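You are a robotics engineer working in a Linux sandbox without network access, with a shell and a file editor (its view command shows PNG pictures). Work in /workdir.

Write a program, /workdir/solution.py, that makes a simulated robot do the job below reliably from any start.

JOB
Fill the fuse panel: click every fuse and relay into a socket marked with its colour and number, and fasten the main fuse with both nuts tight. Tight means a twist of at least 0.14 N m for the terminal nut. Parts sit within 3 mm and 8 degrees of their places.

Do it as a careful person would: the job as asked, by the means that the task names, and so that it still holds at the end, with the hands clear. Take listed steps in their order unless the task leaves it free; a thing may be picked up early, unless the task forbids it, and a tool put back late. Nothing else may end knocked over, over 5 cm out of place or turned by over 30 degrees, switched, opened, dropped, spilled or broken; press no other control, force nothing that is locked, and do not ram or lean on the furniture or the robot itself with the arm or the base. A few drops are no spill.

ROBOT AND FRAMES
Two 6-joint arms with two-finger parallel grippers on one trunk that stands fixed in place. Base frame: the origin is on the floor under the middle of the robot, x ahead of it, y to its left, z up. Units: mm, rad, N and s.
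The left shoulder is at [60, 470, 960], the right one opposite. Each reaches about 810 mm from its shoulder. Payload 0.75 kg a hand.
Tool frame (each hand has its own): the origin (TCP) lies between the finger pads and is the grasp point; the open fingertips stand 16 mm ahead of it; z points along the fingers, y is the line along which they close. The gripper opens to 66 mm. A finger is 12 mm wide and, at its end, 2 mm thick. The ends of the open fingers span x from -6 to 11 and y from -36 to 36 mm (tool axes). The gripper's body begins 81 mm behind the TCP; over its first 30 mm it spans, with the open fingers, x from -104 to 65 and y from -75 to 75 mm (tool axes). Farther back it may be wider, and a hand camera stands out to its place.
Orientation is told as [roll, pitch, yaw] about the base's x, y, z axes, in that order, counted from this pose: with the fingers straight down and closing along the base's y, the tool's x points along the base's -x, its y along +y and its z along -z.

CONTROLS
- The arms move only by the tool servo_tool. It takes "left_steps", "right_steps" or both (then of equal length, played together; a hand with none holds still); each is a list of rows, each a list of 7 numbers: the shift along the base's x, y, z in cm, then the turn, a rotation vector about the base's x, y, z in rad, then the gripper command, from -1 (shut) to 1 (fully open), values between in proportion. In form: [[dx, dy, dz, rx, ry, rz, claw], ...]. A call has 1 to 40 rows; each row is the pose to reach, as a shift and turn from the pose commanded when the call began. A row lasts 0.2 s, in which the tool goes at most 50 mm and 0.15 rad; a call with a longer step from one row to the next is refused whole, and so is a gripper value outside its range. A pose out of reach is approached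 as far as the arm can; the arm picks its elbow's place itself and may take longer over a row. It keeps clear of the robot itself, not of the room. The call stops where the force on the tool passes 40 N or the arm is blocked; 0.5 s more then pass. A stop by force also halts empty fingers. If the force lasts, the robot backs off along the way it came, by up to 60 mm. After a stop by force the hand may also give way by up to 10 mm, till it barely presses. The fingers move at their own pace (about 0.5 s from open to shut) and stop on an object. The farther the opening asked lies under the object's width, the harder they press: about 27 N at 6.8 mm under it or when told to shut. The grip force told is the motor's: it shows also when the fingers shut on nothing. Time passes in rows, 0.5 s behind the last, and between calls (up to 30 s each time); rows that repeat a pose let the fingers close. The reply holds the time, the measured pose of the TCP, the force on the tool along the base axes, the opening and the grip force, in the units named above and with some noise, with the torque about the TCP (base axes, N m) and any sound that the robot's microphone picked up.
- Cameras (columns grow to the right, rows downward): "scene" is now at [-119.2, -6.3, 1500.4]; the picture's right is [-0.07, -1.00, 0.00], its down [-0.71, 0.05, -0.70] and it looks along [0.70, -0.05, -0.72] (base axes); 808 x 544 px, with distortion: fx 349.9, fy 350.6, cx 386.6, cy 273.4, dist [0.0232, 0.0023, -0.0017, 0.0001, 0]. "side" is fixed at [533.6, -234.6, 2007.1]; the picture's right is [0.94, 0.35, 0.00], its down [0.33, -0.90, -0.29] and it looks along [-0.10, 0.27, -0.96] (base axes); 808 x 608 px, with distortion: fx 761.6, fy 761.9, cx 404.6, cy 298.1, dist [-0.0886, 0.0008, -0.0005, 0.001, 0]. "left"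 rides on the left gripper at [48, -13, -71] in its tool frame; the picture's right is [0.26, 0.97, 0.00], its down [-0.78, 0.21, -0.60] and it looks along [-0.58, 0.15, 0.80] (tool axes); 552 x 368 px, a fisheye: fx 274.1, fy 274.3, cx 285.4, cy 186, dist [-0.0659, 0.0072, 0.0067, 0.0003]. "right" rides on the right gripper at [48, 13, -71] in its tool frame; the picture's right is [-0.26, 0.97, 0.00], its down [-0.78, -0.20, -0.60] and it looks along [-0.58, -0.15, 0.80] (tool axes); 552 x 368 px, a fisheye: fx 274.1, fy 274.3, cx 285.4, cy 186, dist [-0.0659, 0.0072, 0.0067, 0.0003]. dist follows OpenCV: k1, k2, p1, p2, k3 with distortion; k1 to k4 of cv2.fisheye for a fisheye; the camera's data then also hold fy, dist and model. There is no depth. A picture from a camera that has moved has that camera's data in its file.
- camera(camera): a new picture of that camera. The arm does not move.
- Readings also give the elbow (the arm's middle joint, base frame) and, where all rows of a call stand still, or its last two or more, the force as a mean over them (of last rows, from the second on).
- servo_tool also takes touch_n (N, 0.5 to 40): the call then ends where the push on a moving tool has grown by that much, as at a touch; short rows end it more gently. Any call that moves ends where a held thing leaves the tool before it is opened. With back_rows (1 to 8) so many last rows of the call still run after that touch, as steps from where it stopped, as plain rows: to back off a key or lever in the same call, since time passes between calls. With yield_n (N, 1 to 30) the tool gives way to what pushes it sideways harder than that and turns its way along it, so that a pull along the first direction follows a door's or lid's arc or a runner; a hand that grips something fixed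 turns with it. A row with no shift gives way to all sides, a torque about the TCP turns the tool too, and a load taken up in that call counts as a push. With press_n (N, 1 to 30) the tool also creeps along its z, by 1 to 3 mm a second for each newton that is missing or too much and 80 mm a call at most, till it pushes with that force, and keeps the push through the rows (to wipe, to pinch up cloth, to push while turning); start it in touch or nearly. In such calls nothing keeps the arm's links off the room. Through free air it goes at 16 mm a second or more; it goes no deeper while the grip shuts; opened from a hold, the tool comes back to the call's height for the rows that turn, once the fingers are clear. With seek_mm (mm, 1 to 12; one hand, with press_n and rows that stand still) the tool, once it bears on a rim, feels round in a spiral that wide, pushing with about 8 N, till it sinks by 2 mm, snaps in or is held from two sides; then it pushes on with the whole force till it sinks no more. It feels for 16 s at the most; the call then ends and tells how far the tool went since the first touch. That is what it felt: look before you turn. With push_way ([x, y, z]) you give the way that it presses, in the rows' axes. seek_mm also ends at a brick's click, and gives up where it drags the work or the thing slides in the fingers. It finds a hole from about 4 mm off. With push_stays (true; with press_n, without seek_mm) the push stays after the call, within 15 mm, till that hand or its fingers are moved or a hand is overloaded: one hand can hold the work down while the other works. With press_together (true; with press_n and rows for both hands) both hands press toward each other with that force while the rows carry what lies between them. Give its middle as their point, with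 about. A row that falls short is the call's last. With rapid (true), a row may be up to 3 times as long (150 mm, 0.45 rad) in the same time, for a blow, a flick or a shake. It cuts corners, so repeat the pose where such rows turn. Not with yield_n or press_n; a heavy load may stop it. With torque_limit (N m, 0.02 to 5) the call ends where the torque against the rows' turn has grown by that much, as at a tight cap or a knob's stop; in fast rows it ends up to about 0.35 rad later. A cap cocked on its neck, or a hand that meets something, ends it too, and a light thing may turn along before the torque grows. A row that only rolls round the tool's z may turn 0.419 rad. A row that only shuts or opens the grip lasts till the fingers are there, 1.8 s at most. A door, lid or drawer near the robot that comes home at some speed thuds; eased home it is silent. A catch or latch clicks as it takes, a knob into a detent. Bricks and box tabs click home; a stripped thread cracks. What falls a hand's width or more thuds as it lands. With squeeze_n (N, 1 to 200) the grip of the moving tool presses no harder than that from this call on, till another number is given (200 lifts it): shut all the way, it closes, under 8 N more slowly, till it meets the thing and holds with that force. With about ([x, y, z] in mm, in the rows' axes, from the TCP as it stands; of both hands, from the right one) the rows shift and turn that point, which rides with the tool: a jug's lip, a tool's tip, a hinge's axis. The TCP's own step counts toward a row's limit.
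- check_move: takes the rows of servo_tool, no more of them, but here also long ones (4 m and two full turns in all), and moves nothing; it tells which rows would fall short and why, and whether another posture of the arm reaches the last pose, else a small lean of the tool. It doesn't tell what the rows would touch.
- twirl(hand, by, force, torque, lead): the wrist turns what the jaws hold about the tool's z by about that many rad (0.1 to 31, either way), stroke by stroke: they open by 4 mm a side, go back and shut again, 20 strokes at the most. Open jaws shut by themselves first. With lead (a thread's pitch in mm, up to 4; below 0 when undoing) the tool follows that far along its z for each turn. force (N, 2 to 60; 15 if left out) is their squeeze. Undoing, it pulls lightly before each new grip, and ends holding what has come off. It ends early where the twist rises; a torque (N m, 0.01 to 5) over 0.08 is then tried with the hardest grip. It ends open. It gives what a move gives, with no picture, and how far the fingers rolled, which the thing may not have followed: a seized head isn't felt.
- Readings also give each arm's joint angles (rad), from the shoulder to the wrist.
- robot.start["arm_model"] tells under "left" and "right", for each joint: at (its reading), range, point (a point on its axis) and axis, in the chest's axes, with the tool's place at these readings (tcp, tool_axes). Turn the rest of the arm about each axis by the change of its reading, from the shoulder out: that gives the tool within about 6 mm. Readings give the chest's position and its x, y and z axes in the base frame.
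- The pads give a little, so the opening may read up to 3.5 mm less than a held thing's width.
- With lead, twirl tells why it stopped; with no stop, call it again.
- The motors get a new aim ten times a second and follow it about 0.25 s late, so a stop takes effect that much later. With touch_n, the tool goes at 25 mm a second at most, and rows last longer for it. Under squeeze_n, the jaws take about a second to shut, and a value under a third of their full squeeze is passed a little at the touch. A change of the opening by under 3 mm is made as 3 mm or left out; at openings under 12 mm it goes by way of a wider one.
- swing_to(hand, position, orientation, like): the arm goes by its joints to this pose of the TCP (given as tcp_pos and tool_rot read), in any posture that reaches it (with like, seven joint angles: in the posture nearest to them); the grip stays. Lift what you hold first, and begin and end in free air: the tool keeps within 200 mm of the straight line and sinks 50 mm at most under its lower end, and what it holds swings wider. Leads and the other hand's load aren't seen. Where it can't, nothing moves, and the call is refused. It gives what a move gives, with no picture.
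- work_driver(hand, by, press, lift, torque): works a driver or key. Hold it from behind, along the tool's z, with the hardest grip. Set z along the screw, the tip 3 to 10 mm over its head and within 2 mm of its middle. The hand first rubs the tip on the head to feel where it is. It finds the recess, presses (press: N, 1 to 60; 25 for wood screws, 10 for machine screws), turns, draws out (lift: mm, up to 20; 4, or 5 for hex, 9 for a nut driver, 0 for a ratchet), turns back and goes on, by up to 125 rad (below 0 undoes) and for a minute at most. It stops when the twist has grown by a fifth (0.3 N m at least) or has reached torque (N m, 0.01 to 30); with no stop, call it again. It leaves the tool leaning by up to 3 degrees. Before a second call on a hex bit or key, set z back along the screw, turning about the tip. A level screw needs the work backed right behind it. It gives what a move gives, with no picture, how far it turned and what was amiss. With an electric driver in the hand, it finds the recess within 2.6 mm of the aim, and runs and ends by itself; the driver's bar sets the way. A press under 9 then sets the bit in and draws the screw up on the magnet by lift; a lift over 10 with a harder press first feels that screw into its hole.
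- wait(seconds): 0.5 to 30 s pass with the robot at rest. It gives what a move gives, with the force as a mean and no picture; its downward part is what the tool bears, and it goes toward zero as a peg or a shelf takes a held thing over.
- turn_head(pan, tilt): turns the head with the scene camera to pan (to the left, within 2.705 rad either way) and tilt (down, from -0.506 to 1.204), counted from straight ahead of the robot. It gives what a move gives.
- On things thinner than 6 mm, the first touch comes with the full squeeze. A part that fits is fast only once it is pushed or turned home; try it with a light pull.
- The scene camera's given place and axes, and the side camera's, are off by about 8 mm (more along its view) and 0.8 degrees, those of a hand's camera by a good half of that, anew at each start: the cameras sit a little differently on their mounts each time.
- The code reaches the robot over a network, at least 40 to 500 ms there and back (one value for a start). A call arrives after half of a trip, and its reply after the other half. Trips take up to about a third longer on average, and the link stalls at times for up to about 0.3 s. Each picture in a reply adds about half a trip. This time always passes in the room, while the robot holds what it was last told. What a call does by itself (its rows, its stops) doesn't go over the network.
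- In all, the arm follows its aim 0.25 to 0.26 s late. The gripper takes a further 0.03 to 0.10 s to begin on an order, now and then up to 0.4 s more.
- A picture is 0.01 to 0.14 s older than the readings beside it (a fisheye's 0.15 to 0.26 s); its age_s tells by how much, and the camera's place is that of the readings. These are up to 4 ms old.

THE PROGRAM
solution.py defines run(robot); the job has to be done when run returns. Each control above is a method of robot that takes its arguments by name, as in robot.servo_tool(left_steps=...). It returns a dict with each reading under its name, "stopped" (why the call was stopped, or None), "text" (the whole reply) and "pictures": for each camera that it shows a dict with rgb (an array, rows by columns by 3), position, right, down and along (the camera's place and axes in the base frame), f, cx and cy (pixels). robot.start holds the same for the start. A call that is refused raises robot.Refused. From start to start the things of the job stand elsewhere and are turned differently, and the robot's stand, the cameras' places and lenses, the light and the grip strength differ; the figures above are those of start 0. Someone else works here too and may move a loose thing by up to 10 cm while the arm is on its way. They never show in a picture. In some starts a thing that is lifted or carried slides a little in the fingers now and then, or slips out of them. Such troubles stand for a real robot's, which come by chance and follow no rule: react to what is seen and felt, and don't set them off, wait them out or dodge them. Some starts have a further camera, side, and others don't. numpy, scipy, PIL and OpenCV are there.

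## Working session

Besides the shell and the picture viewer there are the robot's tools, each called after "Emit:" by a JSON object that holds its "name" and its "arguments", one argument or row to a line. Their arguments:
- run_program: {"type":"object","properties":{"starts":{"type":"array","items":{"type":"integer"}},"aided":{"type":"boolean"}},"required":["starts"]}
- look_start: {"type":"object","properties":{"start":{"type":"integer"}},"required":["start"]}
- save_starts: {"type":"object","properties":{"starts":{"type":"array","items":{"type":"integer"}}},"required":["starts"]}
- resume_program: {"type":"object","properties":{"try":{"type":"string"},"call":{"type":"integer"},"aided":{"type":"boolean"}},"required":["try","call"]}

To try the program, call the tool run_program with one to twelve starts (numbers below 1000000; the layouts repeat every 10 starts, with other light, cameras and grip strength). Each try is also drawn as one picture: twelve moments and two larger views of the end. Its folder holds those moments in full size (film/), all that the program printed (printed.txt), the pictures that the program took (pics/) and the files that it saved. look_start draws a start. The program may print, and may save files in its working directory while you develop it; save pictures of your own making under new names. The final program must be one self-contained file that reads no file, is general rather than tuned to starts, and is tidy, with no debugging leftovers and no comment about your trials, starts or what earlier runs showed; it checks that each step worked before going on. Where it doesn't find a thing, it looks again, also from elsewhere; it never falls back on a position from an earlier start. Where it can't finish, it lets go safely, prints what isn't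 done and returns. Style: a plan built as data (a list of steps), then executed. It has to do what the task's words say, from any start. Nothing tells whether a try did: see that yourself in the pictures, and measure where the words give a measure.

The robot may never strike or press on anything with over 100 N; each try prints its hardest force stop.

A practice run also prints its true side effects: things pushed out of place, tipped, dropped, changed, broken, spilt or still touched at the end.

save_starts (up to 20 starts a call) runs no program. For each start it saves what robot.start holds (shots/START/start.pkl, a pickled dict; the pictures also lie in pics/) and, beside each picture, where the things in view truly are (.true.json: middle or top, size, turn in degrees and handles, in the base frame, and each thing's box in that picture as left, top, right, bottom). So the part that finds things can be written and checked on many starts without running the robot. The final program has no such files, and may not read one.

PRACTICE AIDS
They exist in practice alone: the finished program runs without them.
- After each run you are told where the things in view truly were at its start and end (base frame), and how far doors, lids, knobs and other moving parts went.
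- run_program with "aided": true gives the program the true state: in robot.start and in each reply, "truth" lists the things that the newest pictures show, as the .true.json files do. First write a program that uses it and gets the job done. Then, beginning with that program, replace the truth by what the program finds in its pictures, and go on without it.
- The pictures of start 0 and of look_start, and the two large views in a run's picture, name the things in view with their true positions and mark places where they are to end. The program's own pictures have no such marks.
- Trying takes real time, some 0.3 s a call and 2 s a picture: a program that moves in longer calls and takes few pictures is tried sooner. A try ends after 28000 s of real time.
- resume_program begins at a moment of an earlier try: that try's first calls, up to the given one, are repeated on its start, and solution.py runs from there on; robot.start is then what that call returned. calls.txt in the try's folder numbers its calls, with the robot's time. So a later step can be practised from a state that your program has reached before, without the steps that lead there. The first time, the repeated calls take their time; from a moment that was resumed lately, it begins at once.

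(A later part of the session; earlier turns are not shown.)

```bash
cd /workdir && cat src/g_plan.py src/i_move.py
```

```text
# ----------------------------------------------------------------------------------------------
# The things on the bench, and ways to get a part from where it is to where it belongs.
# ----------------------------------------------------------------------------------------------

class Part:
    def __init__(self, kind, colour, T=None):
        self.kind, self.colour, self.T = kind, colour, T
        self.level = True                   # it rests flat on its support
        self.arm, self.H, self.width = None, None, None     # the arm that holds it, its pose in that hand, the grip
        self.home = None                    # its pose once it is fitted

    @property
    def name(self):
        return f"{self.colour} {self.kind}"

    @property
    def middle(self):
        return apply(self.T, SOLIDS[self.kind][0].T[:3, 3])

    def hold(self, allowance=1.5):
        return Hold(self.arm, [inv(self.H)], self.width, allowance=allowance)

    def solids(self):
        return [] if self.T is None else [solid.at(self.T) for solid in SOLIDS[self.kind]]

    def points(self, step):
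        """Points along its edges, in its own frame."""
        return np.concatenate([solid.points(step) for solid in SOLIDS[self.kind]])


class Room:
    def __init__(self):
        self.parts = []
        self.bench = Solid((-600, -900, -90), (900, 900, BENCH))
        self.panel = Solid((-83, -124, BENCH), (83, 124, 0))
        self.skirt = Solid((-86, -127, BENCH), (86, 127, -20))
        self.holders, self.labels = [], []
        self.studs = [Solid((x - r, y - r, 0), (x + r, y + r, top), True)
                      for x, y in STUDS for r, top in ((3, STUD_TOP), (9, COLLAR_TOP))]
        self.unseen = 40.0                  # how high things may stand that have not been looked at

    def supports(self):
        return [self.bench, self.panel, *self.holders]

    def solids(self, but=None):
        return self.supports() + [self.skirt] + self.studs + [s for part in self.parts if part is not but for s in part.solids()]

    def height(self, P):
        """Height of the bench, panel or holder under these points."""
        z = np.full(np.shape(P)[:-1], BENCH)
        for solid in self.supports()[1:]:
            inside = (np.abs(solid.local(P)[..., :2]) < solid.half[:2]).all(-1)
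            z = np.where(inside, solid.T[2, 3] + solid.half[2], z)
        return z

    def gaps(self, P, but=None, most=14.0):
        """Distance of each point from the nearest thing, up to `most`."""
        flat = P.reshape(-1, 3)
        gap = np.minimum(most, 205 - flat[:, 0] + np.maximum(flat[:, 2] - 250, 0))
        low = np.flatnonzero(flat[:, 2] < 36 + most)
        Q, near = np.ascontiguousarray(flat[low].T), np.full(len(low), most)
        for solid in self.solids(but):
            span = np.abs(solid.T[:3, :3]) @ solid.half + most
            close = np.flatnonzero(np.abs(Q[1] - solid.T[1, 3]) < span[1])
            close = close[(np.abs(Q[0, close] - solid.T[0, 3]) < span[0]) & (Q[2, close] < solid.T[2, 3] + span[2])]
            near[close] = np.minimum(near[close], solid.distance(Q[:, close].T))
        gap[low] = np.minimum(gap[low], near)
        return gap.reshape(P.shape[:-1])

    def crowding(self, arm, tools, opening, but=None, allowance=0.0):
        """What the nearness of other things costs the gripper in each pose; infinite where it has too little room."""
        points = hand_points(arm, opening)
        spare = self.gaps(apply_each(tools, points), but, 20.0) - np.interp(-points[:, 2], (-16, -5, 70), (0, 2, 7))
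        fingers, body = (spare[:, zone].min(1) + allowance * k for zone, k in ((points[:, 2] > -30, 1), (points[:, 2] <= -30, 2)))
        cost = 1.5 * np.exp(-np.abs(fingers) / 1.5) + 2 * np.exp(-np.abs(body) / 4)
        return np.where(np.minimum(fingers, body) > 0, cost, np.inf)


def skewed(axis, about, angle):
    return rot(np.multiply(about, np.radians(angle))) @ axis


# Ways to pinch each kind: closing axis, width, middle between the fingertips, extra cost.
PINCHES = {
    "blade": [(EX, 29, (0, 0, 14), 0), (EY, 9, (0, 0, 15), 0), (EX, 29, (0, 0, 6), 0.8), (EX, 29, (0, 0, 18), 1)]
    + [(EZ, 34, (x, 0, 5), 2.5) for x in (-8, -5, 5, 8)],
    "cartridge": [(EX, 15, (0, 0, 21), 0), (EY, 12, (0, 0, 21), 0), (EZ, 28, (0, 0, 14), 1)],
    "relay": [(EX, 26, (0, 0, 15), 0), (EY, 22, (0, 0, 15), 0)]
    + [(skewed(EX, EZ, a), 34, (0, 0, 15), 1.5) for a in (-40.2, 40.2)],
    "main": [(EY, 17, (0, 0, 8), 0), (EX, 25, (0, 0, 10), 0.5)],
    "nut": [(EX, 20, (0, 0, 11.5), 0)],
}
SYMMETRY = {"blade": 2, "cartridge": 2, "relay": 2, "main": 2, "nut": 24}
# Ways to rest, the usual one first: the part's axes, and the degrees after which a turn looks the same.
UPRIGHT, ON_FACE, ON_SIDE, ON_HEAD = np.eye(3), rx(np.pi / 2), ry(np.pi / 2), rx(np.pi)
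FACES = {"blade": [(ON_FACE, 360), (ON_SIDE, 360), (ON_HEAD, 180)],
         "cartridge": [(UPRIGHT, 180), (ON_FACE, 360), (ON_SIDE, 360), (ON_HEAD, 180)],
         "relay": [(UPRIGHT, 180), (ON_FACE, 360), (ON_SIDE, 360), (ON_HEAD, 180)],
         "main": [(UPRIGHT, 180), (ON_FACE, 360), (ON_HEAD, 180)],
         "nut": [(UPRIGHT, 1), (ON_FACE, 360), (ON_HEAD, 1)]}
APPROACH_GAP, RELEASE_GAP = 5.0, 3.5
LEG_COST, HOPELESS = 2.5, 20.0


class Hold:
    """One arm and the tool poses, in a part's frame, in which it may pinch the part across one width."""

    def __init__(self, arm, G, width, cost=0.0, allowance=0.0):
        self.arm, self.G, self.width, self.cost, self.allowance = arm, np.asarray(G), width, cost, allowance

    def crowding(self, room, part, tools):
        return room.crowding(self.arm, tools, self.width + 2 * APPROACH_GAP, part, self.allowance)

    def options(self, poses):
        """For each pose and grasp that are within the arm's reach: both indices, the tool's pose and a cost."""
        up = poses[:, 2, :3]
        i, j = np.nonzero((np.abs(up @ self.G[:, :3, 1].T) < 0.35) & (up @ self.G[:, :3, 2].T < 0.04 * self.allowance - 0.55))
        tools = poses[i] @ self.G[j]
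        near = norm(self.arm.kin.wrist(self.arm.base @ tools), axis=1) < MAX_REACH + 12
        i, j, tools = i[near], j[near], tools[near]
        slack = np.minimum(self.arm.slack(tools), self.arm.slack(shift(0, 0, 25) @ tools) + 4) if len(i) else i
        slack = slack + 3 * self.allowance
        lean = np.arccos(np.clip(-tools[:, 2, 2], -1, 1))
        camera_low = np.maximum(0, 0.3 - tools[:, 2, 0])
        cost = self.cost + 3 * np.exp(-slack / 12) + lean ** 2 + 8 * tools[:, 2, 1] ** 2 + 0.4 * camera_low
        return [a[slack > 0] for a in (i, j, tools, cost)]


@functools.cache
def holds_of(arm, kind):
    holds = []
    for axis, width, middle, cost in PINCHES[kind]:
        back = unit(np.cross(axis, EY if abs(axis[1]) < 0.5 else EX))
        G = []
        for angle, side in itertools.product(np.radians(np.arange(0, 360, 3)), (-1, 1)):
            z = -rot(axis * angle) @ back
            R = np.c_[np.cross(side * axis, z), side * axis, z]
            G.append(pose(R, middle - R @ (FINGERTIP - 0.5 * EZ)))
        holds.append(Hold(arm, G, width, cost))
    return holds


def alike(kind, T):
    """All poses in which the part looks and fits the same."""
    return [T @ pose(rz(2 * np.pi * k / SYMMETRY[kind])) for k in range(SYMMETRY[kind])]


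def resting(kind, R, x, y, z):
    """The pose with these axes in which the part rests on a surface at height z, its body's middle over (x, y)."""
    points = np.concatenate([solid.points(50) for solid in SOLIDS[kind]]) @ R.T
    middle = R @ SOLIDS[kind][0].T[:3, 3]
    return pose(R, (x - middle[0], y - middle[1], z - points[:, 2].min()))


def stops_for(room, part, faces):
    """Poses in which a part can be put down for a new grip: before the panel, between its sockets, on the block."""
    sites = [(x, y, z) for x, z in ((-109, BENCH), (-71.5, 0), (-16.5, 0), (30.5, 0)) for y in range(-105, 106, 30)]
    for holder in room.holders:
        if np.allclose(2 * holder.half[:2], HOLDERS[0][0]):
            sites += list(apply(holder.T, ground((-48, 8, 64), (-25, 0, 25), holder.half[2]).reshape(-1, 3)))
    if part.H is not None:
        faces = faces + [face @ rz(np.pi) for face in faces if abs(face[2, 2]) < 0.9]
    turned = np.array([resting(part.kind, rz(yaw) @ face, 0, 0, 0)
                       for face in faces for yaw in np.radians(range(0, 360, 15))])
    stops = np.concatenate([shift(site) @ turned for site in sites])
    P = apply_each(stops, part.points(8))
    gap = np.full(len(stops), np.inf)
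    for solid in room.solids(part)[1:]:
        near = (P[..., 2].min(1) < solid.points(99)[:, 2].max() - 1) & (solid.distance(stops[:, :3, 3]) < 50)
        gap[near] = np.minimum(gap[near], solid.distance(P[near]).min(1))
    return stops[(gap > 4) & (P[..., 0].min(1) > -124)]


class Leg:
    """One carry: the arm takes the part from `source` to `target` with the tool at G in the part's frame."""

    def __init__(self, hold, G, source, target, last):
        self.arm, self.width, self.G, self.source, self.target, self.last = hold.arm, hold.width, G, source, target, last


def cheapest(room, part, holds, places, sources, goals, most):
    """The cheapest chain of legs from one of the first places to one of the last ones, and its cost.

    A step is one grasp in one place. The room round the gripper is only checked for the steps that matter."""
    steps = []
    for k, hold in enumerate(holds):
        i, j, tools, cost = hold.options(places)
        near_edge = (i >= sources) & (np.abs(places[i, 0, 3] + 90) < 32) & (np.abs(places[i, 1, 3]) < 130)
        steps.append([i, 0 * i + k, 256 * k + j, tools, cost + 0.6 * near_edge])
    place, owner, grasp, tools, cost = (np.concatenate(column) for column in zip(*steps))
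    unchecked = np.ones(len(cost), bool)

    def least(index, values, size):
        out = np.full(size, np.inf)
        np.minimum.at(out, index, values)
        return out

    def spread(reached, in_hand=False):
        """Costs of standing in each place, and of holding each grasp, after no, one, two... legs."""
        stands, holding = [np.where(reached, 0.0, np.inf)], []
        for leg in range(most):
            holding.append(least(grasp, stands[-1][place] + cost, 256 * len(holds)))
            if in_hand and leg == 0:
                holding[0][0] = 0.0
            stands.append(least(place, holding[-1][grasp] + cost + LEG_COST, len(places)))
        return stands, holding

    index = np.arange(len(places))
    while True:
        (before, held), (after, holding) = spread(index < sources, part.H is not None), spread(index >= len(places) - goals)
        after, holding = np.minimum.accumulate(after), np.minimum.accumulate(holding)
        totals = [stand[len(places) - goals:].min() for stand in before]
        if np.isinf(min(totals)):
            return None, np.inf
        through = cost + LEG_COST + np.min(
            [before[n][place] + holding[most - 1 - n][grasp] for n in range(most)]
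            + [held[n][grasp] + after[most - 1 - n][place] for n in range(most)], 0)
        if not (unchecked & (through < min(totals) + 1e-6)).any():
            break
        due = np.flatnonzero(unchecked & np.isfinite(through))
        due = due[np.argsort(through[due])[:600]]
        for k in set(owner[due]):
            some = due[owner[due] == k]
            cost[some] += holds[k].crowding(room, part, tools[some])
        unchecked[due] = False
    legs, count = [], int(np.argmin(totals))
    here = len(places) - goals + before[count][len(places) - goals:].argmin()
    for n in reversed(range(count)):
        put = np.where(place == here, held[n][grasp] + cost, np.inf).argmin()
        take = np.where(grasp == grasp[put], before[n][place] + cost, np.inf).argmin()
        hold = holds[owner[put]]
        legs.insert(0, Leg(hold, hold.G[grasp[put] % 256], places[place[take]], places[here], n == count - 1))
        here = place[take]
    return legs, min(totals)


def route(room, arms, part, goals):
    """Legs that bring a part, resting or in a hand, into one of the goal poses; and their cost."""
    holds = [hold for arm in arms for hold in holds_of(arm, part.kind)]
    sources = alike(part.kind, part.T)
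    if part.H is not None:
        holds, sources = [part.hold()] + holds, []
    best = cheapest(room, part, holds, np.array(sources + goals), len(sources), len(goals), 1)
    faces = [face for face, _ in FACES[part.kind][:-1]]
    for count, most, good in ((1, 3, 8.0), (len(faces), 4, np.inf)):
        if best[1] >= good:
            places = np.array(sources + list(stops_for(room, part, faces[:count])) + goals)
            best = cheapest(room, part, holds, places, len(sources), len(goals), most)
    return best


def plan_drag(room, arm, part):
    """For a part that no grasp gets at: a cost, the pose with one open finger on its top, and where to slide it."""
    P, body = apply(part.T, part.points(5)), part.solids()[0]
    up = np.abs(body.T[2, :3]).argmax()
    spots = apply(body.T, list(itertools.product(*[(h * np.sign(body.T[2, k]),) if k == up else (0, 4 - h, h - 4)
                                                   for k, h in enumerate(body.half)])))
    R = np.array([leaning(heading(arm.shoulder - part.middle) + swing, lean) @ rz(roll) for swing in np.arange(-0.4, 0.5, 0.1)
                  for lean in np.arange(0.3, 1, 0.04) for roll in np.arange(0, 6.2, np.pi / 8)])
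    corners = finger_points(FULL_OPENING, FINGER[:1, 0]).reshape(-1, 3) @ np.swapaxes(R, 1, 2)
    lowest = corners[np.arange(len(R)), corners[..., 2].argmin(1)]
    tools = np.concatenate([poses(R, spot - lowest) for spot in spots])
    costs = np.repeat(norm((spots - part.middle)[:, :2], axis=1) / 8, len(R)) + tools[:, 2, 2]

    def effort(T):
        slack = arm.slack(T)
        cost = np.where(slack > 0, 2 * np.exp(-np.abs(slack) / 8), np.inf)
        cost[slack > 0] += room.crowding(arm, T[slack > 0], FULL_OPENING, part, 1.0)
        return cost

    total = costs + effort(tools)
    handy = np.argsort(total)[:min(20, np.isfinite(total).sum())]
    tools, costs, obstacles, best = tools[handy], costs[handy], room.solids(part)[1:], (np.inf, None, None)
    gap = min(2.0, min(solid.distance(P).min() for solid in obstacles) - 0.5)
    for angle in np.radians(range(0, 360, 12)) if len(tools) else ():
        way, worst = rz(angle) @ EX, effort(tools)
        for length in range(10, 131, 10):
            move, end = shift(length * way), part.middle + length * way
            worst = np.maximum(worst, effort(move @ tools))
            if (np.isinf(worst.min()) or not -120 < end[0] < max(140, part.middle[0] + 1)
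                    or min(solid.distance(P + length * way).min() for solid in obstacles) < gap):
                break
            grasping = [HOPELESS + norm(arm.shoulder - end) / 20]
            for hold in holds_of(arm, part.kind):
                _, _, reached, cost = hold.options((move @ part.T)[None])
                grasping += list(cost + hold.crowding(room, part, reached))
            k = (worst + costs).argmin()
            best = min(best, (min(grasping) + (worst + costs)[k] / 2 + length / 60, tools[k], length * way), key=first)
    return best


def plan_strokes(room, arms, nut):
    """How to turn a nut on its stud: the arm, the grasp, the azimuths of one clockwise stroke, and the opening."""
    best = (np.inf,)
    angles, down = np.arange(1.2, -1.21, -0.1), shift(*nut.T[:2, 3], NUT_SEAT)
    for arm, lean, low, opening in itertools.product(arms, np.arange(0.4, 0.9, 0.07), (True, False), (31, 28)):
        R, azimuths = leaning(0, lean, low), angles + heading(arm.shoulder - down[:3, 3])
        G = pose(R, (0, 0, 11.5) - R @ (FINGERTIP - 2 * EZ))
        tools = np.array([down @ pose(rz(azimuth)) @ G for azimuth in azimuths])
        slack = arm.slack(tools)
        cost = np.where(slack > 3, np.exp(-np.abs(slack) / 12), np.inf) + room.crowding(arm, tools, opening, nut)
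        for count in range(7, 17):
            worst = np.lib.stride_tricks.sliding_window_view(cost, count).max(1)
            total = worst.min() + 60 / count + 2 * lean + 0.5 * (opening < 31)
            best = min(best, (total, arm, G, azimuths[worst.argmin():][:count], opening), key=first)
    if np.isinf(best[0]):
        raise Trouble("there is no room to turn the nut")
    return best[1:]


# ----------------------------------------------------------------------------------------------
# Getting about over the bench, and places to look from.
# ----------------------------------------------------------------------------------------------

def raised(arm, T, points, floor):
    """The pose lifted till these points of the hand are above `floor`, and drawn in as far as the reach demands."""
    lifted = shift(0, 0, max(0.0, floor - apply(T, points)[:, 2].min())) @ T
    inward = unit((arm.shoulder - T[:3, 3]) * (1, 1, 0))
    tries = np.array([shift(inward * d) @ lifted for d in range(0, 80, 2)])
    return tries[np.argmax(np.minimum(arm.slack(tries), min(0.0, arm.slack(T))))]


def travel(arm, room, T, opening=None):
    """Goes up, across by the joints and down to a pose, no higher than the things on the way demand."""
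    arm.local, load = np.eye(4), arm.load
    points = np.concatenate([hand_points(arm, width) for width in (arm.opening, opening or arm.opening)])
    if load:
        points = np.r_[points, apply(load.H, load.points(6))]
    for floor in (room.unseen + 14, 28, 40, 55, 80, 120):
        A, B = (raised(arm, end, points, max(floor, room.unseen + 14)) for end in (arm.tool, T))
        across = arm.arc(arm.joints_for(A), arm.joints_for(B))
        P = apply_each(np.array([arm.tool_at(q) for q in across]), points)
        if room.gaps(P, load).min() > 12 and P[..., 2].min() > room.unseen + 6:
            break
    arm.learn(arm.follow(arm.line(arm.tool, A) + across + arm.line(B, T), 28 if load else 38, opening))


def vantages(arm, room, target, distance):
    """Tool poses that put the target in the clear half of the hand camera's picture, and what each costs."""
    toward, ray = heading(arm.shoulder - target), unit(arm.mount[:3, 2] + (0.25, 0, 0.1))
    R = np.array([leaning(toward + swing, lean, low) for swing in np.arange(-1.2, 1.3, 0.3)
                  for lean in np.arange(0.05, 1.2, 0.15) for low in (True, False)])
    scales = np.array([1.0, 1.2, 1.5, 1.9])
    T = np.concatenate([poses(R, target - R @ (arm.mount[:3, 3] + distance * scale * ray)) for scale in scales])
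    cost = np.repeat(2 * np.log(scales), len(R)) + 4 * (1 + (T[:, :3, :3] @ ray)[:, 2])
    P = apply_each(T, hand_points(arm, FULL_OPENING))
    free = (P[..., 2].min(1) > room.unseen + 15) & (room.gaps(P, most=21).min(1) > 20)
    ok = free & (arm.slack(T) > 8) & (np.abs(arm.joints_for(T)[:, 3]) < 2)
    return T[ok], cost[ok]


def vantage(arm, room, target, distance, unlike=()):
    """A handy pose to look at the target from, its camera away from the given places if that can be."""
    T, cost = vantages(arm, room, np.asarray(target, float), distance)
    if not len(T):
        return None, np.inf
    cost = cost + 0.12 * np.abs(arm.joints_for(T) - arm.q).max(1)
    for eye in unlike:
        cost = cost + 2 * np.exp(-norm((T @ arm.mount)[:, :3, 3] - eye, axis=1) / 50)
    return T[cost.argmin()], cost.min()
```

```bash
cd /workdir && cat src/h_look.py
```

```text
# ----------------------------------------------------------------------------------------------
# Finding and measuring things in the hand cameras' pictures.
# ----------------------------------------------------------------------------------------------

# Ranges of hue (degrees), saturation and brightness, with the panel's grey taken as neutral and of brightness 1.
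ANY = (-999, 999)
COLOURS = {
    "red": ((-8, 14), (0.42, 9), (0.6, 99)), "orange": ((18, 38), (0.61, 9), (1.1, 99)),
    "yellow": ((46, 70), (0.47, 9), (1.0, 99)), "green": ((95, 165), (0.22, 9), (0.6, 99)),
    "blue": ((195, 240), (0.28, 9), (0.7, 99)), "pink": ((-60, -4), (0.15, 0.56), (0.9, 99)),
    "white": (ANY, (-1, 0.2), (1.7, 99)), "black": (ANY, (-1, 0.28), (-1, 1.25)),
    "brass": ((35, 48), (0.6, 9), (0.7, 99)), "copper": ((14, 27), (0.55, 9), (0.6, 2.4)),
    "metal": (ANY, (-1, 0.27), (0.7, 99)), "ink": (ANY, (-1, 0.35), (-1, 99)),
}
BLEACHED = {"orange": ((18, 44), (0.46, 9), (1.7, 99)), "yellow": ((47, 75), (0.22, 9), (1.7, 99)),
            "pink": ((-60, 2), (0.06, 0.56), (1.7, 99)), "green": ((85, 165), (0.14, 9), (1.5, 99))}
LABEL_HUES = {"red": 3, "orange": 29, "yellow": 52, "green": 130, "blue": 212, "pink": 325}
LEVEL_DOUBT, LEANING_DOUBT = (2.5, 2.5, 0.8, 0.005, 0.005, 0.07), (2.5, 2.5, 3.0, 0.12, 0.12, 0.08)
HELD_DOUBT, SLID_DOUBT = (0.5, 0.25, 0.5, 0.008, 0.004, 0.012), (3, 0.6, 3, 0.04, 0.12, 0.05)
NUT_DOUBT = (0.7, 0.7, 1.2, 0.02, 0.02, 0.001)
TRIM = {"blade": "metal", "relay": "metal", "main": "copper"}


def seen_values(views, images, P, solids=()):
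    """For each picture, the values of an image made from it at these points; NaN where a point does not show."""
    values = np.array([sample(image, view.pixels(P)) for view, image in zip(views, images)])
    values[~np.array([shows(view, P, solids) for view in views])] = np.nan
    return values


def panel_grey(views):
    values = seen_values(views, [view.rgb for view in views], ground((-28, 22, 78), range(-20, 111, 10), 0).reshape(-1, 3))
    return np.nanmedian(values.reshape(-1, 3), 0).astype(np.float32)


def likeness(view, colour):
    """How well each pixel has this colour, from 0 to 1. A bright patch that stands out may be bleached by glare."""
    if colour not in view.likeness:
        rgb = cv2.GaussianBlur(view.rgb, (0, 0), 0.7) / view.neutral
        hsv = cv2.cvtColor(rgb, cv2.COLOR_RGB2HSV)
        hsv[..., 0] = (hsv[..., 0] + 70) % 360 - 70
        hsv[..., 1] *= np.minimum(hsv[..., 2] / 0.75, 1)

        def within(ranges):
            low, high = np.array(ranges, np.float32).T
            return np.clip(0.5 + (np.minimum(hsv - low, high - hsv) / np.float32([4, 0.06, 0.3])).min(2), 0, 1)
        match = within(COLOURS[colour])
        if colour in BLEACHED:
            tint = 255 * rgb / (rgb.sum(2, keepdims=True) + 0.01)
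            around = cv2.resize(cv2.medianBlur(np.uint8(tint[::3, ::3]), 41), tint.shape[1::-1])
            match = np.maximum(match, np.minimum(within(BLEACHED[colour]), norm(tint - around, axis=2) / 8 - 1))
        view.likeness[colour] = match
    return view.likeness[colour]


def read_labels(views):
    """The colour of each socket's label. Labels outshine the rest, so only pixels that are not clipped tell the hue."""
    patch = ground(np.linspace(-5.5, 5.5, 16), np.linspace(-9.5, 9.5, 26), 0)
    colours = []
    for _, _, label in SOCKETS:
        raw = seen_values(views, [view.rgb for view in views], patch + (*label, 0))
        rgb = raw / np.array([view.neutral for view in views])[:, None, None]
        mean = rgb[raw.max(-1) < 240].mean(0)
        hue, saturation, _ = cv2.cvtColor(mean[None, None], cv2.COLOR_RGB2HSV)[0, 0]
        if saturation < 0.1:
            colours.append("white" if np.nanmedian(rgb[:, :, [0, 1, -2, -1]]) > 1.55 else "black")
        else:
            colours.append(min(LABEL_HUES, key=lambda colour: abs(wrap(hue - LABEL_HUES[colour], 360))))
    return colours


def find_holder(views, sign, others):
    """The wooden holder on one side of the panel: a rectangle with clear edges that is redder than the bench."""
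    xs, ys = np.arange(-170, 230, 2.0), np.arange(-200, 200, 2.0) + 270 * sign
    P = ground(xs, ys, HOLDER_TOP)
    values = seen_values(views, [np.log(cv2.GaussianBlur(view.rgb + 5, (0, 0), 1) / view.neutral) for view in views], P, others)
    if np.isfinite(values).any(0).mean() < 0.2:
        return None
    top = np.take_along_axis(np.sort(values, 0), np.isfinite(values).sum(0)[None] // 2, 0)[0]
    redness = top[..., 0] - top[..., 1]
    bench, wood = np.nanpercentile(redness, (40, 90))
    red = np.nan_to_num(np.clip(4 * (redness - bench) / (wood - bench) - 2, -1, 1), nan=-0.5).astype(np.float32)
    slopes = np.nan_to_num(np.stack(np.gradient(top, axis=(0, 1)), -1))
    groove = np.clip(ndimage.black_tophat(np.nan_to_num(top[..., 0]), 4) / 0.35, 0, 1)
    mean = lambda image, kernel: blurred(image, kernel / kernel.sum())
    best = (0.0, None, None)
    for size, slots, yaw in [(*holder, yaw) for holder in HOLDERS for yaw in np.radians(range(0, 360 if holder[1] else 180, 2))]:
        Q = (ground(*[np.arange(-62, 63) * 2.0] * 2, 0) @ rz(yaw))[..., :2]
        depth = np.divide(size, 2) - np.abs(Q)
        scores = mean(red, depth.min(2) > 0)
        scores += mean(groove, np.any([(np.abs(Q - slot) < (12, 1.3)).all(2) for slot in slots], 0)) if slots else 0.4
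        if scores.max() + 1.5 > best[0]:
            for k in (0, 1):
                side = np.clip(1 - np.abs(depth[..., k]) / 2.5, 0, 1) * (depth[..., 1 - k] > 0)
                scores += mean(np.minimum(norm(slopes @ rz(yaw)[:2, k], axis=2) / 0.15, 1), side)
        i, j = np.unravel_index(scores.argmax(), scores.shape)
        if scores[i, j] > best[0]:
            best = (scores[i, j], size, pose(rz(yaw), P[i, j]))
    score, size, T = best
    if score < 1.6:
        return None
    return fit_holder(Solid((-size[0] / 2, -size[1] / 2, BENCH - HOLDER_TOP), (size[0] / 2, size[1] / 2, 0), T=T), views, others)[0]


def fit_holder(holder, views, others):
    """The holder with the outline of its top laid on the pictures, and the fit."""
    T, edges, sights = holder.T @ shift(0, 0, holder.half[2]), rectangle(0, 0, *2 * holder.half[:2]), []
    for view in views:
        visible = shows(view, apply(T, edges[:, 0]), others)
        sights.append((view, view.colour(0.8), view.T @ T, edges[visible]))
    fit = align(sights, (2.5, 2.5, 0.01, 1e-4, 1e-4, 0.02), reaches=(7, 5, 3, 2, 2), floor=0.2)
    return holder.at(T @ fit.X @ inv(T)), fit


def part_sights(kind, T, views, solids):
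    sights = []
    for view in views:
        edges = part_edges(kind, apply(inv(T), view.eye))
        edges = edges[in_sight(view.eye, apply(T, edges[:, 0]), solids)]
        if len(edges):
            sights.append((view, view.colour(), view.T @ T, edges))
    return sights


def fit_part(kind, T, views, solids, frame, sigma, wide=True):
    """Fits a part's pose to pictures; `sigma` bounds the correction along and about the axes of `frame`."""
    F = inv(T) @ frame
    sights = [(view, image, S @ F, moved(inv(F), edges)) for view, image, S, edges in part_sights(kind, T, views, solids)]
    if not sights:
        return T, Fit(np.eye(4), np.zeros((6, 6)), 0, 0)
    starts = [None] + ([search(sights, sigma, first=1200)] if wide else [])
    fit = max((align(sights, sigma, X, reaches=(3, 2, 1.5, 1.5), floor=0.2) for X in starts), key=lambda fit: fit.good)
    return frame @ fit.X @ inv(frame) @ T, fit


def blobs(views, room, colour, masks, most=14):
    """Places on the bench where this colour shows, the likeliest first."""
    found = []
    for view, known in zip(views, masks):
        patch = ((likeness(view, colour) > 0.5) & known).astype(np.uint8)
        depth = cv2.distanceTransform(cv2.morphologyEx(patch, cv2.MORPH_CLOSE, np.ones((5, 5), np.uint8)), cv2.DIST_L2, 3)
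        depth = cv2.GaussianBlur(depth, (0, 0), 1.5)
        for row, column in np.argwhere((depth > 2.2) & (depth == ndimage.maximum_filter(depth, 17))):
            ray = view.ray(column, row)
            P = view.eye + ray * ((np.arange(36, BENCH, -2.0) - view.eye[2]) / min(ray[2], -0.01))[:, None]
            p = P[np.argmax(P[:, 2] < room.height(P) + 10)]
            radius = depth[row, column] * norm(p - view.eye) / view.f[0]
            if ray[2] < -0.45 and radius < 24 and -175 < p[0] < 230:
                found.append((*p, min(radius, 6) / max(norm(p - view.eye), 150)))
    found, places = np.array(found).reshape(-1, 4), []
    while len(found) and len(places) < most:
        near = norm(found[:, None, :2] - found[:, :2], axis=2) < 14
        group = near[(near @ found[:, 3]).argmax()]
        places.append(np.average(found[group, :3], 0, found[group, 3]))
        found = found[~group]
    return places


def unexplained(view, room, colour, but=None):
    """Mask of the pixels that neither the fingers, a known part nor a label of this colour account for."""
    solids = room.solids(but)[len(room.supports()) + 1:]
    solids += [Solid((x - a / 2, y - b / 2, 0), (x + a / 2, y + b / 2, 0.1))
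               for (x, y, a, b), label in zip(LABELS, room.labels + ["white"]) if colour in (label, "white")]
    if colour == "black":
        solids += [room.panel, room.skirt]
    known = ~view.hidden
    for solid in solids:
        corners = apply(view.T, solid.points(40))
        if (corners[:, 2] > 10).sum() > 3:
            known &= ~view.cover(corners[corners[:, 2] > 10], 1)
    return known


def disc(radius):
    return (np.hypot(*np.indices([2 * radius + 1] * 2) - radius) <= radius).astype(np.uint8)


def blurred(image, kernel):
    return cv2.filter2D(np.float32(image), -1, kernel, borderType=cv2.BORDER_CONSTANT)


class Outline:
    """Judges poses of a part near a place by how its silhouette covers the pixels that have its colours."""

    def __init__(self, kind, colour, place, views, masks, room):
        self.kind, self.place, self.floor, self.windows = kind, place, float(room.height(place)), []
        around = place + ground(*[np.linspace(-16, 16, 5)] * 2, 3)
        merits = [shows(view, around, room.supports()[1:], 400).mean() * -unit(place - view.eye)[2] / norm(place - view.eye)
                  for view in views]
        self.views = [views[k] for k in np.argsort(merits)[::-1][:4] if merits[k] > 0.25 * max(merits)]
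        for view in self.views:
            zoom = norm(place - view.eye) / view.f[0]
            warp = np.c_[np.eye(2) * zoom, 60 - zoom * view.pixels(place)]
            known, body, ink, trim = (cv2.warpAffine(np.float32(image), warp, (120, 120)) for image in (
                masks[views.index(view)], likeness(view, colour), likeness(view, "ink"),
                likeness(view, TRIM.get(kind, colour))))
            rays = view.ray(*((np.indices((120, 120))[::-1].T - warp[:, 2]) / zoom).T)
            for solid in room.supports()[1:]:
                top = solid.T[2, 3] + solid.half[2]
                if top > self.floor + 1:
                    known *= solid.distance(view.eye + rays * (top - view.eye[2]) / np.minimum(rays[..., 2:], -0.01)) > 0.5
            printed = np.minimum(cv2.morphologyEx(body, cv2.MORPH_CLOSE, disc(9)), 1 if kind == "main" else ink)
            body = cv2.morphologyEx(np.maximum(body, printed), cv2.MORPH_CLOSE, disc(2))
            self.windows.append((view, warp, (2 * body - 1) * known, (2 * trim - 1) * known, known))

    def best(self, R, sunk=0.0):
        """The best score and pose with these axes, for a part that stands so deep in its support."""
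        T = shift(0, 0, -sunk) @ resting(self.kind, R, *self.place[:2], self.floor)
        middle = (T @ SOLIDS[self.kind][0].T)[:3, 3]
        middles = self.place * (1, 1, 0) + np.array([ground(*[np.arange(-21, 22, 1.5)] * 2, middle[2] + rise)
                                                     for rise in ((0,) if sunk else (0, -12, -6, 5, 10))])
        total = np.zeros(middles.shape[:-1] + (2,))
        for view, warp, body, trim, known in self.windows:
            masks = np.zeros((3, 85, 85), np.uint8)
            for mask, solid in zip(masks, SOLIDS[self.kind]):
                P = np.maximum(apply(T, solid.points(99)), (-np.inf, -np.inf, self.floor))
                corners = (view.pixels(P) - view.pixels(middle)) * warp[0, 0] + 42
                cv2.fillConvexPoly(mask, cv2.convexHull((8 * corners).astype(np.int32)), 1, shift=3)
            inner = masks[0] if self.kind in TRIM else masks.max(0)
            ring, rest = cv2.dilate(inner, disc(4)) > inner, masks.max(0) > inner
            kernel = 0.5 * inner / max(inner.sum(), 1) - 0.5 * ring / max(ring.sum(), 1)
            scores = blurred(body, kernel)
            if not sunk and rest.any():
                scores += blurred(trim, 0.2 * rest / max(rest.sum(), 150))
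            both = np.dstack([scores, blurred(known, np.abs(kernel))])
            total += np.nan_to_num(sample(both, view.pixels(middles) @ warp[:, :2].T + warp[:, 2]))
        scores = total[..., 0] / (total[..., 1] + 0.3) - 0.03 * (middles[..., 2] != middle[2]) - (middles[..., 2] < BENCH + 3)
        index = np.unravel_index(scores.argmax(), scores.shape)
        return scores[index], shift(middles[index] - middle) @ T, sunk

    def level(self, faces):
        """The best level pose for each way to rest, best first."""
        ways = [(face, period, 0) for face, period in FACES[self.kind][:faces]]
        if self.kind in SUNK and abs(self.floor - HOLDER_TOP) < 1:
            ways.append((*FACES[self.kind][0], SUNK[self.kind]))
        found = []
        for face, period, sunk in ways:
            best = max((self.best(rz(yaw) @ face, sunk) for yaw in np.radians(range(0, period, 20))), key=first)
            found.append(self.climb(best, [0.12 * EZ, 0.05 * EZ]) if best[0] > 0.3 and period > 1 else best)
        return sorted(found, key=first, reverse=True)

    def climb(self, best, turns):
        for turn in turns:
            best = max([best] + [self.best(rot(s * turn) @ best[1][:3, :3], best[2]) for s in (-1, 1)], key=first)
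        return best


def measure(part, outline, room, ways):
    """Merit, pose and levelness that the edges bear out best: one of these level poses, or else one that leans."""
    solids, fits, body = room.solids(part), [], SOLIDS[part.kind][0].T
    for score, T, sunk in ways:
        if score > ways[0][0] - 0.12:
            T = shift(0, 0, room.height((T @ body)[:3, 3]) - sunk - apply(T, part.points(99))[:, 2].min()) @ T
            T, fit = fit_part(part.kind, T, outline.views, solids, shift((T @ body)[:3, 3]), LEVEL_DOUBT)
            fits.append((fit.support + 0.5 * score, T, True))
    if not ways[0][2]:
        level = [axis for axis in ways[0][1][:3, :3].T if abs(axis[2]) < 0.5]
        score, T, _ = outline.climb(ways[0], [size * axis for size in (0.3, 0.15) for axis in level + [0.5 * EZ]])
        T, fit = fit_part(part.kind, T, outline.views, solids, shift((T @ body)[:3, 3]), LEANING_DOUBT)
        fits.append((fit.support + 0.5 * score - 0.12, T, False))
    return max(fits, key=first)


def detect(part, views, room, faces=None, near=None):
    """Looks for a part of this kind and colour where no other known part is; gives it its pose if it shows."""
    masks = [unexplained(view, room, part.colour, part) for view in views]
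    found = []
    for place in blobs(views, room, "green" if part.kind == "main" else part.colour, masks) if near is None else [near]:
        outline = Outline(part.kind, part.colour, place, views, masks, room)
        ways = outline.level(faces) if outline.views else [(0.0,)]
        if ways[0][0] > 0.35:
            merit, T, level = measure(part, outline, room, ways)
            middle = (T @ SOLIDS[part.kind][0].T)[:3, 3]
            if all(other.solids()[0].distance(middle) > 2.5 for other in room.parts if other is not part and other.T is not None):
                found.append((merit, T, level))
                if merit > 1.05:
                    break
    merit, T, level = max(found, key=first, default=(0, None, True))
    part.scores = sorted((round(f[0], 2) for f in found), reverse=True)
    if merit > 0.72:
        part.T, part.level = T, level
    return merit > 0.72
```

```bash
cd /workdir && cat src/k_job.py src/l_hands.py
```

```text
# ----------------------------------------------------------------------------------------------
# The job: looking.
# ----------------------------------------------------------------------------------------------

class Eyes:
    """Keeps the picture of the bench up to date."""

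    def __init__(self, robot):
        self.robot = robot
        self.arms = [Arm(robot, "left"), Arm(robot, "right")]
        self.room = Room()
        self.panel_guess = None             # the panel's pose as the scene camera has it
        self.busy = None                    # the arm that is over the bench
        self.views = []                     # the pictures of the latest search

    def withdraw(self, arm):
        travel(arm, self.room, inv(arm.base) @ arm.rest, None if arm.load else FULL_OPENING)

    def use(self, arm):
        """Sends the other arm back to its resting place."""
        if self.busy not in (None, arm):
            self.withdraw(self.busy)
        self.busy = arm

    def spot_panel(self):
        for pan, tilt in ((None, None), (0.15, 0.85), (-0.3, 0.85), (0.5, 0.85)):
            if pan is not None:
                self.robot.turn_head(pan=pan, tilt=tilt)
            score, T = find_panel(View(self.robot.camera(camera="scene")["pictures"]["scene"]))
            if score > 0.45:
                return T
        raise Trouble("the panel is not to be seen")

    def find_panel(self):
        for arm in self.arms:
            arm.anchor()
            arm.learn(arm.follow(arm.arc(arm.q, arm.joints_for(arm.rest)), 38, FULL_OPENING))
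        self.panel_guess = self.spot_panel()
        for arm in self.arms:
            arm.base = self.panel_guess

    def follow_panel(self, M):
        """Moves the world with the panel, whose pose has become M; what stands beside the panel stays behind."""
        B = pose(rz(heading(M[:3, 0])), M[:3, 3] * (1, 1, 0))
        self.panel_guess = self.panel_guess @ B
        for arm in self.arms:
            arm.base = arm.base @ B
        for view in self.views:
            view.T = view.T @ B
        self.room.holders = [holder.at(inv(B)) for holder in self.room.holders]
        for part in self.room.parts:
            if part.T is not None and self.room.height(part.middle) < -1:
                part.T = inv(B) @ part.T

    def recheck_panel(self, arm):
        """Looks at the panel from above; if it is not where it was, finds it again from afar."""
        for afar in (False, True):
            if afar:
                self.withdraw(arm)
                self.follow_panel(inv(self.panel_guess) @ self.spot_panel())
            travel(arm, self.room, vantage(arm, self.room, (0, 0, 0), 170)[0])
            if self.look(arm).placed:
                return
        raise Trouble("the panel is not to be made out")

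    def calibrate(self, side):
        """Looks at the panel in postures as unlike each other as can be, till the arm knows where its hand is."""
        arm = self.arms[side == "right"]
        self.use(arm)
        views = []
        while len(arm.sightings) < 9 and len(views) < 16:
            count = len(arm.sightings)
            target = np.array([25 * np.cos(2.4 * len(views)), 20 * arm.sign + 45 * np.sin(2.4 * len(views)), 0])
            T, cost = vantages(arm, self.room, target, 160 if count < 4 else 135)
            q = arm.joints_for(T) * (6, 4, 3, 1.5, 1.5, 0.5)
            if views:
                known = np.array([view.q for view in views]) * (6, 4, 3, 1.5, 1.5, 0.5)
                cost = 0.35 * cost - norm(q[:, None] - known, axis=2).min(1)
            travel(arm, self.room, T[cost.argmin()], (FULL_OPENING, 16.0)[len(views) % 2])
            views.append(arm.look())
            near, turn = (14, 0.04) if count == 0 else (5, 0.025) if count < 4 else (2, 0.01)
            fit = fit_panel(arm, views[-1], [near] * 3 + [turn] * 3, wide=True)
            if fit.support > 0.5 and fit.good > 80:
                record_sighting(arm, views[-1], fit)
                arm.calibrate(self.panel_guess)
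        if len(arm.sightings) < 6:
            raise Trouble(f"the {side} camera does not make out the panel")
        fit_fingers(arm, views)
        arm.calibrate(self.panel_guess)
        for view in views:
            arm.locate(view)
        arm.neutral = panel_grey(views)
        for view in views:
            view.neutral = arm.neutral
        self.views += views

    def read_labels(self):
        """Reads what belongs in each socket; that is also the list of the parts to look for."""
        self.room.labels, self.views = read_labels(self.views), []
        self.room.parts = [Part(kind, colour) for (kind, _, _), colour in zip(SOCKETS, self.room.labels)]
        self.room.parts += [Part("main", "black"), Part("nut", "brass"), Part("nut", "brass")]

    def look(self, arm):
        """Takes a picture and sets it, and the hand's pose, right by the panel if that shows."""
        view = arm.look()
        if arm.load:
            arm.load.T = view.tool @ arm.load.H
        solids = self.room.solids()[2:]
        fit = fit_panel(arm, view, [1.5] * 3 + [0.006] * 3, solids)
        if fit.seen > 100 and fit.support < 0.5:
            wide = fit_panel(arm, view, [6] * 3 + [0.03] * 3, solids, wide=True)
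            fit = wide if wide.good > 1.3 * fit.good else fit
        view.placed = fit.good > 60 and fit.support > 0.55
        view.misplaced = fit.seen > 150 and fit.support < 0.35
        if view.placed:
            tool, M = view.tool @ inv(fit.X), view.tool @ fit.X @ inv(view.tool)
            if self.room.unseen and len(arm.sightings) < 30:
                record_sighting(arm, view, fit)
                arm.calibrate(self.panel_guess)
            elif fit.good > 150 and norm(fit.X[:3, 3]) > 2.5:
                self.follow_panel(M)
            arm.local = arm.local @ inv(arm.tool_at(view.q)) @ tool
            arm.locate(view)
        return view

    def scan(self, arm, P, times=2, distance=190.0):
        """Takes pictures till each of these points of the bench has shown in `times` of them, or cannot."""
        eyes, counts = [], np.zeros(len(P))
        while (counts < times).any():
            wanting = P[counts < times]
            nearest = wanting[np.argmin(arm.sign * wanting[:, 1] + 0.3 * np.abs(wanting[:, 0]))]
            T, _ = vantage(arm, self.room, wanting[norm(wanting - nearest, axis=1) < 130].mean(0), distance, eyes)
            gained = np.zeros(len(P), bool)
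            if T is not None:
                self.use(arm)
                travel(arm, self.room, T, FULL_OPENING)
                self.views.append(self.look(arm))
                eyes.append(self.views[-1].eye)
                gained = shows(self.views[-1], P, self.room.supports()[1:])
            counts += gained
            counts[~gained & (norm(P - nearest, axis=1) < 45)] += 1

    def survey(self, middle=(0, 0), radius=np.inf, distance=190.0):
        """Looks over the bench round a place, each arm on its side, and takes stock of what lies there."""
        P = ground(np.arange(-135, 190, 20), np.arange(-450, 451, 20), 0).reshape(-1, 3)
        P[:, 2] = self.room.height(P) + 9
        P = P[norm(P[:, :2] - middle[:2], axis=1) < radius]
        self.views, split = [], 0 if radius > 200 else -1000 * np.sign(middle[1] + 40)
        for arm in sorted(self.arms, key=lambda arm: arm is not self.busy):
            self.scan(arm, P[arm.sign * (P[:, 1] - split) > 0], 2, distance)
        self.take_stock(self.views)

    def find_parts(self):
        for distance in (190, 150):
            self.survey(distance=distance)
            if len(self.room.holders) == 2 and all(part.T is not None for part in self.room.parts):
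                break
        self.room.unseen = 0.0

    def check_holders(self, views):
        room, found = self.room, []
        for sign in (1, -1):
            holder = next((holder for holder in room.holders if holder.T[1, 3] * sign > 0), None)
            fitted, fit = fit_holder(holder, views, [room.panel]) if holder else (None, None)
            if holder is None or (fit.seen > 300 and fit.support < 0.28):
                holder = find_holder(views, sign, [room.panel]) or holder
            elif fit.good > 100:
                holder = fitted
            found += [holder] if holder else []
        room.holders = found

    def take_stock(self, views):
        room = self.room
        self.check_holders(views)
        loose = [part for part in room.parts if part.home is None and part.H is None]
        for part in loose:
            clear = [] if part.T is None else self.views_of(part, views)
            if clear and not self.track(part, clear):
                part.T = None
        for faces in (1, None):
            for part in sorted(loose, key=lambda part: list(SOLIDS).index(part.kind)):
                if part.T is None:
                    detect(part, views, room, faces)

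    def views_of(self, part, views):
        """The three nearest pictures in which most of the part shows."""
        P, solids = apply(part.T, part.points(6)), self.room.solids(part)
        clear = [view for view in views if shows(view, P[P[:, 2] > part.middle[2]], solids).mean() > 0.7]
        return sorted(clear, key=lambda view: norm(view.eye - part.middle))[:3]

    def track(self, part, views, scale=1.0):
        """Refines the pose of a part that rests; False if the pictures do not bear it out."""
        doubt = np.multiply(LEVEL_DOUBT if part.level else LEANING_DOUBT, (scale, scale, 1.3, 1, 1, scale))
        T, fit = fit_part(part.kind, part.T, views, self.room.solids(part), shift(part.middle), doubt)
        if fit.support > 0.5 and fit.good > 25:
            part.T = T
        return part.T is T

    def find(self, part, near):
        """Looks for a part that is not where it was thought to be, farther and farther round that place."""
        part.T = None
        for radius, distance in ((45, 130), (130, 170), (np.inf, 190), (np.inf, 150)):
            self.survey(near, radius, distance)
            if part.T is not None:
                return
        raise Trouble(f"the {part.name} is not to be found")


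# ----------------------------------------------------------------------------------------------
# The job: handling.
# ----------------------------------------------------------------------------------------------

def above(T, height):
    return shift(0, 0, height) @ T


def miss(arm, T):
    """Where the fingertips are, counted from where they are in the pose T."""
    return apply(arm.tool, FINGERTIP) - apply(T, FINGERTIP)


def apart(part, A, B):
    """The farthest that a corner of the part is moved from one pose to the other."""
    return norm(apply(A, part.points(99)) - apply(B, part.points(99)), axis=1).max()


class Hands(Eyes):
    """Picks parts up, puts them down and takes them to their places."""

    def roomy_opening(self, arm, T, part, width, least):
        """The widest handy opening for which the fingers have room round the part."""
        for gap in (9, 7, 5):
            if np.isfinite(self.room.crowding(arm, T[None], width + 2 * gap + 4, part)[0]):
                return width + 2 * gap
        return width + 2 * least

    def sight(self, arm, part, scale):
        """Measures a resting part from where the hand is; False if it lies otherwise than was thought."""
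        view, before = self.look(arm), part.T
        if self.track(part, [view], scale):
            return apart(part, before, part.T) < 5 * scale + 2
        if not detect(part, [view], self.room, near=part.middle):
            self.find(part, part.middle)
        return False

    def pick(self, part, leg):
        """Pinches the part and lifts it, unless a close look shows that the grasp has to be chosen anew."""
        arm, part.T = leg.arm, leg.source
        opening = self.roomy_opening(arm, part.T @ leg.G, part, leg.width, APPROACH_GAP)
        self.use(arm)
        travel(arm, self.room, above(part.T @ leg.G, 30), min(FULL_OPENING, opening + 12))
        if not self.sight(arm, part, 1.0):
            return
        arm.glide(above(part.T @ leg.G, 14), 10, opening)
        if not self.sight(arm, part, 0.4):
            return
        arm.glide(part.T @ leg.G, 5)
        if miss(arm, part.T @ leg.G)[2] > 1.5:
            arm.glide(above(part.T @ leg.G, -1), 3)
        if norm(miss(arm, part.T @ leg.G)) > 4:
            raise Trouble(f"the fingers do not get down to the {part.name}")
        arm.grip(0)
        if abs(arm.opening + 1.2 - leg.width) > 3.5:
            felt = arm.opening
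            arm.grip(opening)
            raise Trouble(f"the fingers closed to {felt:.0f} mm on the {part.name}")
        H = inv(arm.tool) @ part.T
        part.arm, part.width, arm.load = arm, leg.width, part
        part.H = shift(0, -apply(H @ leg.G, FINGERTIP)[1], 0) @ H
        arm.glide(above(arm.tool, 28), 6)
        self.gauge(part, 2.0)

    def gauge(self, part, scale):
        """Measures how a part sits in the hand, allowing for a slide in the fingers; returns the picture."""
        arm = part.arm
        if arm.opening < part.width / 2:
            raise Trouble(f"the {part.name} has left the fingers")
        view = self.look(arm)
        frame, solids = view.tool @ shift(FINGERTIP), self.room.solids(part)

        def fitted(turn, doubt):
            return fit_part(part.kind, frame @ pose(rot(turn)) @ shift(-FINGERTIP) @ part.H, [view], solids, frame, doubt)

        T, fit = fitted(0 * EY, scale * np.array(HELD_DOUBT))
        turns = [0 * EY]
        if fit.support < 0.55:
            turns += [a * EY for a in (-0.3, 0.3, -0.6, 0.6, -0.9, 0.9)] + [a * part.H[:3, 2] for a in (-0.8, 0.8)]
        slid = max((fitted(turn, SLID_DOUBT) for turn in turns), key=lambda found: found[1].good)
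        if slid[1].good > 1.25 * fit.good:
            T, fit = slid
        if fit.support > 0.4:
            part.T, part.H = T, inv(view.tool) @ T
        return view

    def hover(self, part, target, height, allowance=2.5):
        """Holds the part so high over a pose and measures it there; False if its grip no longer suits that pose."""
        arm = part.arm
        for again in (False, True):
            travel(arm, self.room, above(target @ inv(part.H), height + 12))
            arm.glide(above(target @ inv(part.H), height), 8)
            if not self.gauge(part, 1.0).misplaced or again:
                break
            self.recheck_panel(arm)
        tool = target @ inv(part.H)
        room_left = np.isfinite(self.room.crowding(arm, tool[None], part.width + 6, part, allowance)[0])
        return room_left and arm.slack(tool) > -3 * allowance

    def release(self, part):
        arm, part.T = part.arm, part.arm.tool @ part.H
        arm.load = part.arm = part.H = None
        arm.grip(self.roomy_opening(arm, arm.tool, part, part.width, RELEASE_GAP))
        arm.glide(above(arm.tool, 28), 8)

    def put_down(self, part, target, allowance=2.5):
        arm = part.arm
        if self.hover(part, target, 8 + allowance, allowance):
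            arm.glide(above(target @ inv(part.H), -0.5), 4)
            if miss(arm, target @ inv(part.H))[2] > 1.5:
                arm.glide(above(target @ inv(part.H), -2), 3)
            if miss(arm, target @ inv(part.H))[2] > 2 + allowance:
                raise Trouble(f"something is in the way under the {part.name}")
            self.release(part)
            part.T, part.level = shift((part.T - target)[:3, 3] * (1, 1, 0)) @ target, True

    def set_aside(self, part):
        """Puts a held part down in any free place, with as much room for the fingers as its grip allows."""
        faces = [face for face, _ in FACES[part.kind]]
        for some, allowance in ((faces[:1], 1.5), (faces[:1], 4), (faces, 4), (faces, 7), ([part.T[:3, :3]], 12)):
            stops = stops_for(self.room, part, some)
            legs, _ = cheapest(self.room, part, [part.hold(allowance)], stops, 0, len(stops), 1)
            if legs:
                return self.put_down(part, legs[0].target, allowance + 2)
        raise Trouble(f"there is no place to put the {part.name} down")

    def drag(self, part, desperate):
        """Slides a part that cannot be pinched where it lies, with one fingertip on its top."""
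        arm = min(self.arms, key=lambda arm: norm(arm.shoulder - part.middle))
        cost, tool, way = plan_drag(self.room, arm, part)
        if cost > (1000 if desperate else HOPELESS):
            raise OutOfReach(f"the fingers cannot get at the {part.name}")
        G = inv(part.T) @ tool
        self.use(arm)
        travel(arm, self.room, above(tool, 20), FULL_OPENING)
        if self.sight(arm, part, 1.0):
            tool = above(part.T @ G, -3.5)
            arm.glide(tool, 4)
            arm.follow(arm.line(tool, shift(way) @ tool), 6)
            part.T = shift(arm.tool[:3, 3] * (1, 1, 0) - tool[:3, 3] * (1, 1, 0)) @ part.T
            arm.glide(above(arm.tool, 22), 6)
            self.find(part, part.middle - way / 3)

    def back_off(self):
        """After a mishap: clears the hand, and looks for its part if that has been lost."""
        arm, part = self.busy, self.busy.load
        arm.anchor()
        place = apply(arm.tool, FINGERTIP)
        lost = part is not None and arm.opening < part.width / 2
        if lost:
            arm.load = part.arm = part.H = part.T = None
        elif part is None and arm.claw == -1:
            arm.grip(arm.opening + 2 * RELEASE_GAP)
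        arm.glide(raised(arm, above(arm.tool, 22), FINGERTIP[None], 15), 6)
        if lost:
            self.find(part, place)

    def bring(self, part, goals, finish, desperate):
        """Takes a part, leg by leg, till `finish` has left it in one of the goal poses."""
        reason, drags = f"no way was found for the {part.name}", 0
        for _ in range(24):
            if part.T is None:
                self.find(part, (0, 0))
            try:
                legs, _ = route(self.room, self.arms, part, goals)
                if legs is None and part.H is not None:
                    self.set_aside(part)
                elif legs is None:
                    drags += 1
                    if drags > 4:
                        raise OutOfReach(f"the {part.name} does not come within reach")
                    self.drag(part, desperate)
                elif part.H is None:
                    self.pick(part, legs[0])
                elif not legs[0].last:
                    self.put_down(part, legs[0].target)
                elif finish(part, legs[0].target):
                    return
            except OutOfReach:
                raise
            except Trouble as trouble:
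                reason = str(trouble)
                self.back_off()
        raise Trouble(reason)

    def empty_hands(self):
        for arm, _ in itertools.product(self.arms, range(4)):
            part = arm.load
            if part:
                try:
                    self.set_aside(part)
                except Trouble:
                    self.back_off()
```

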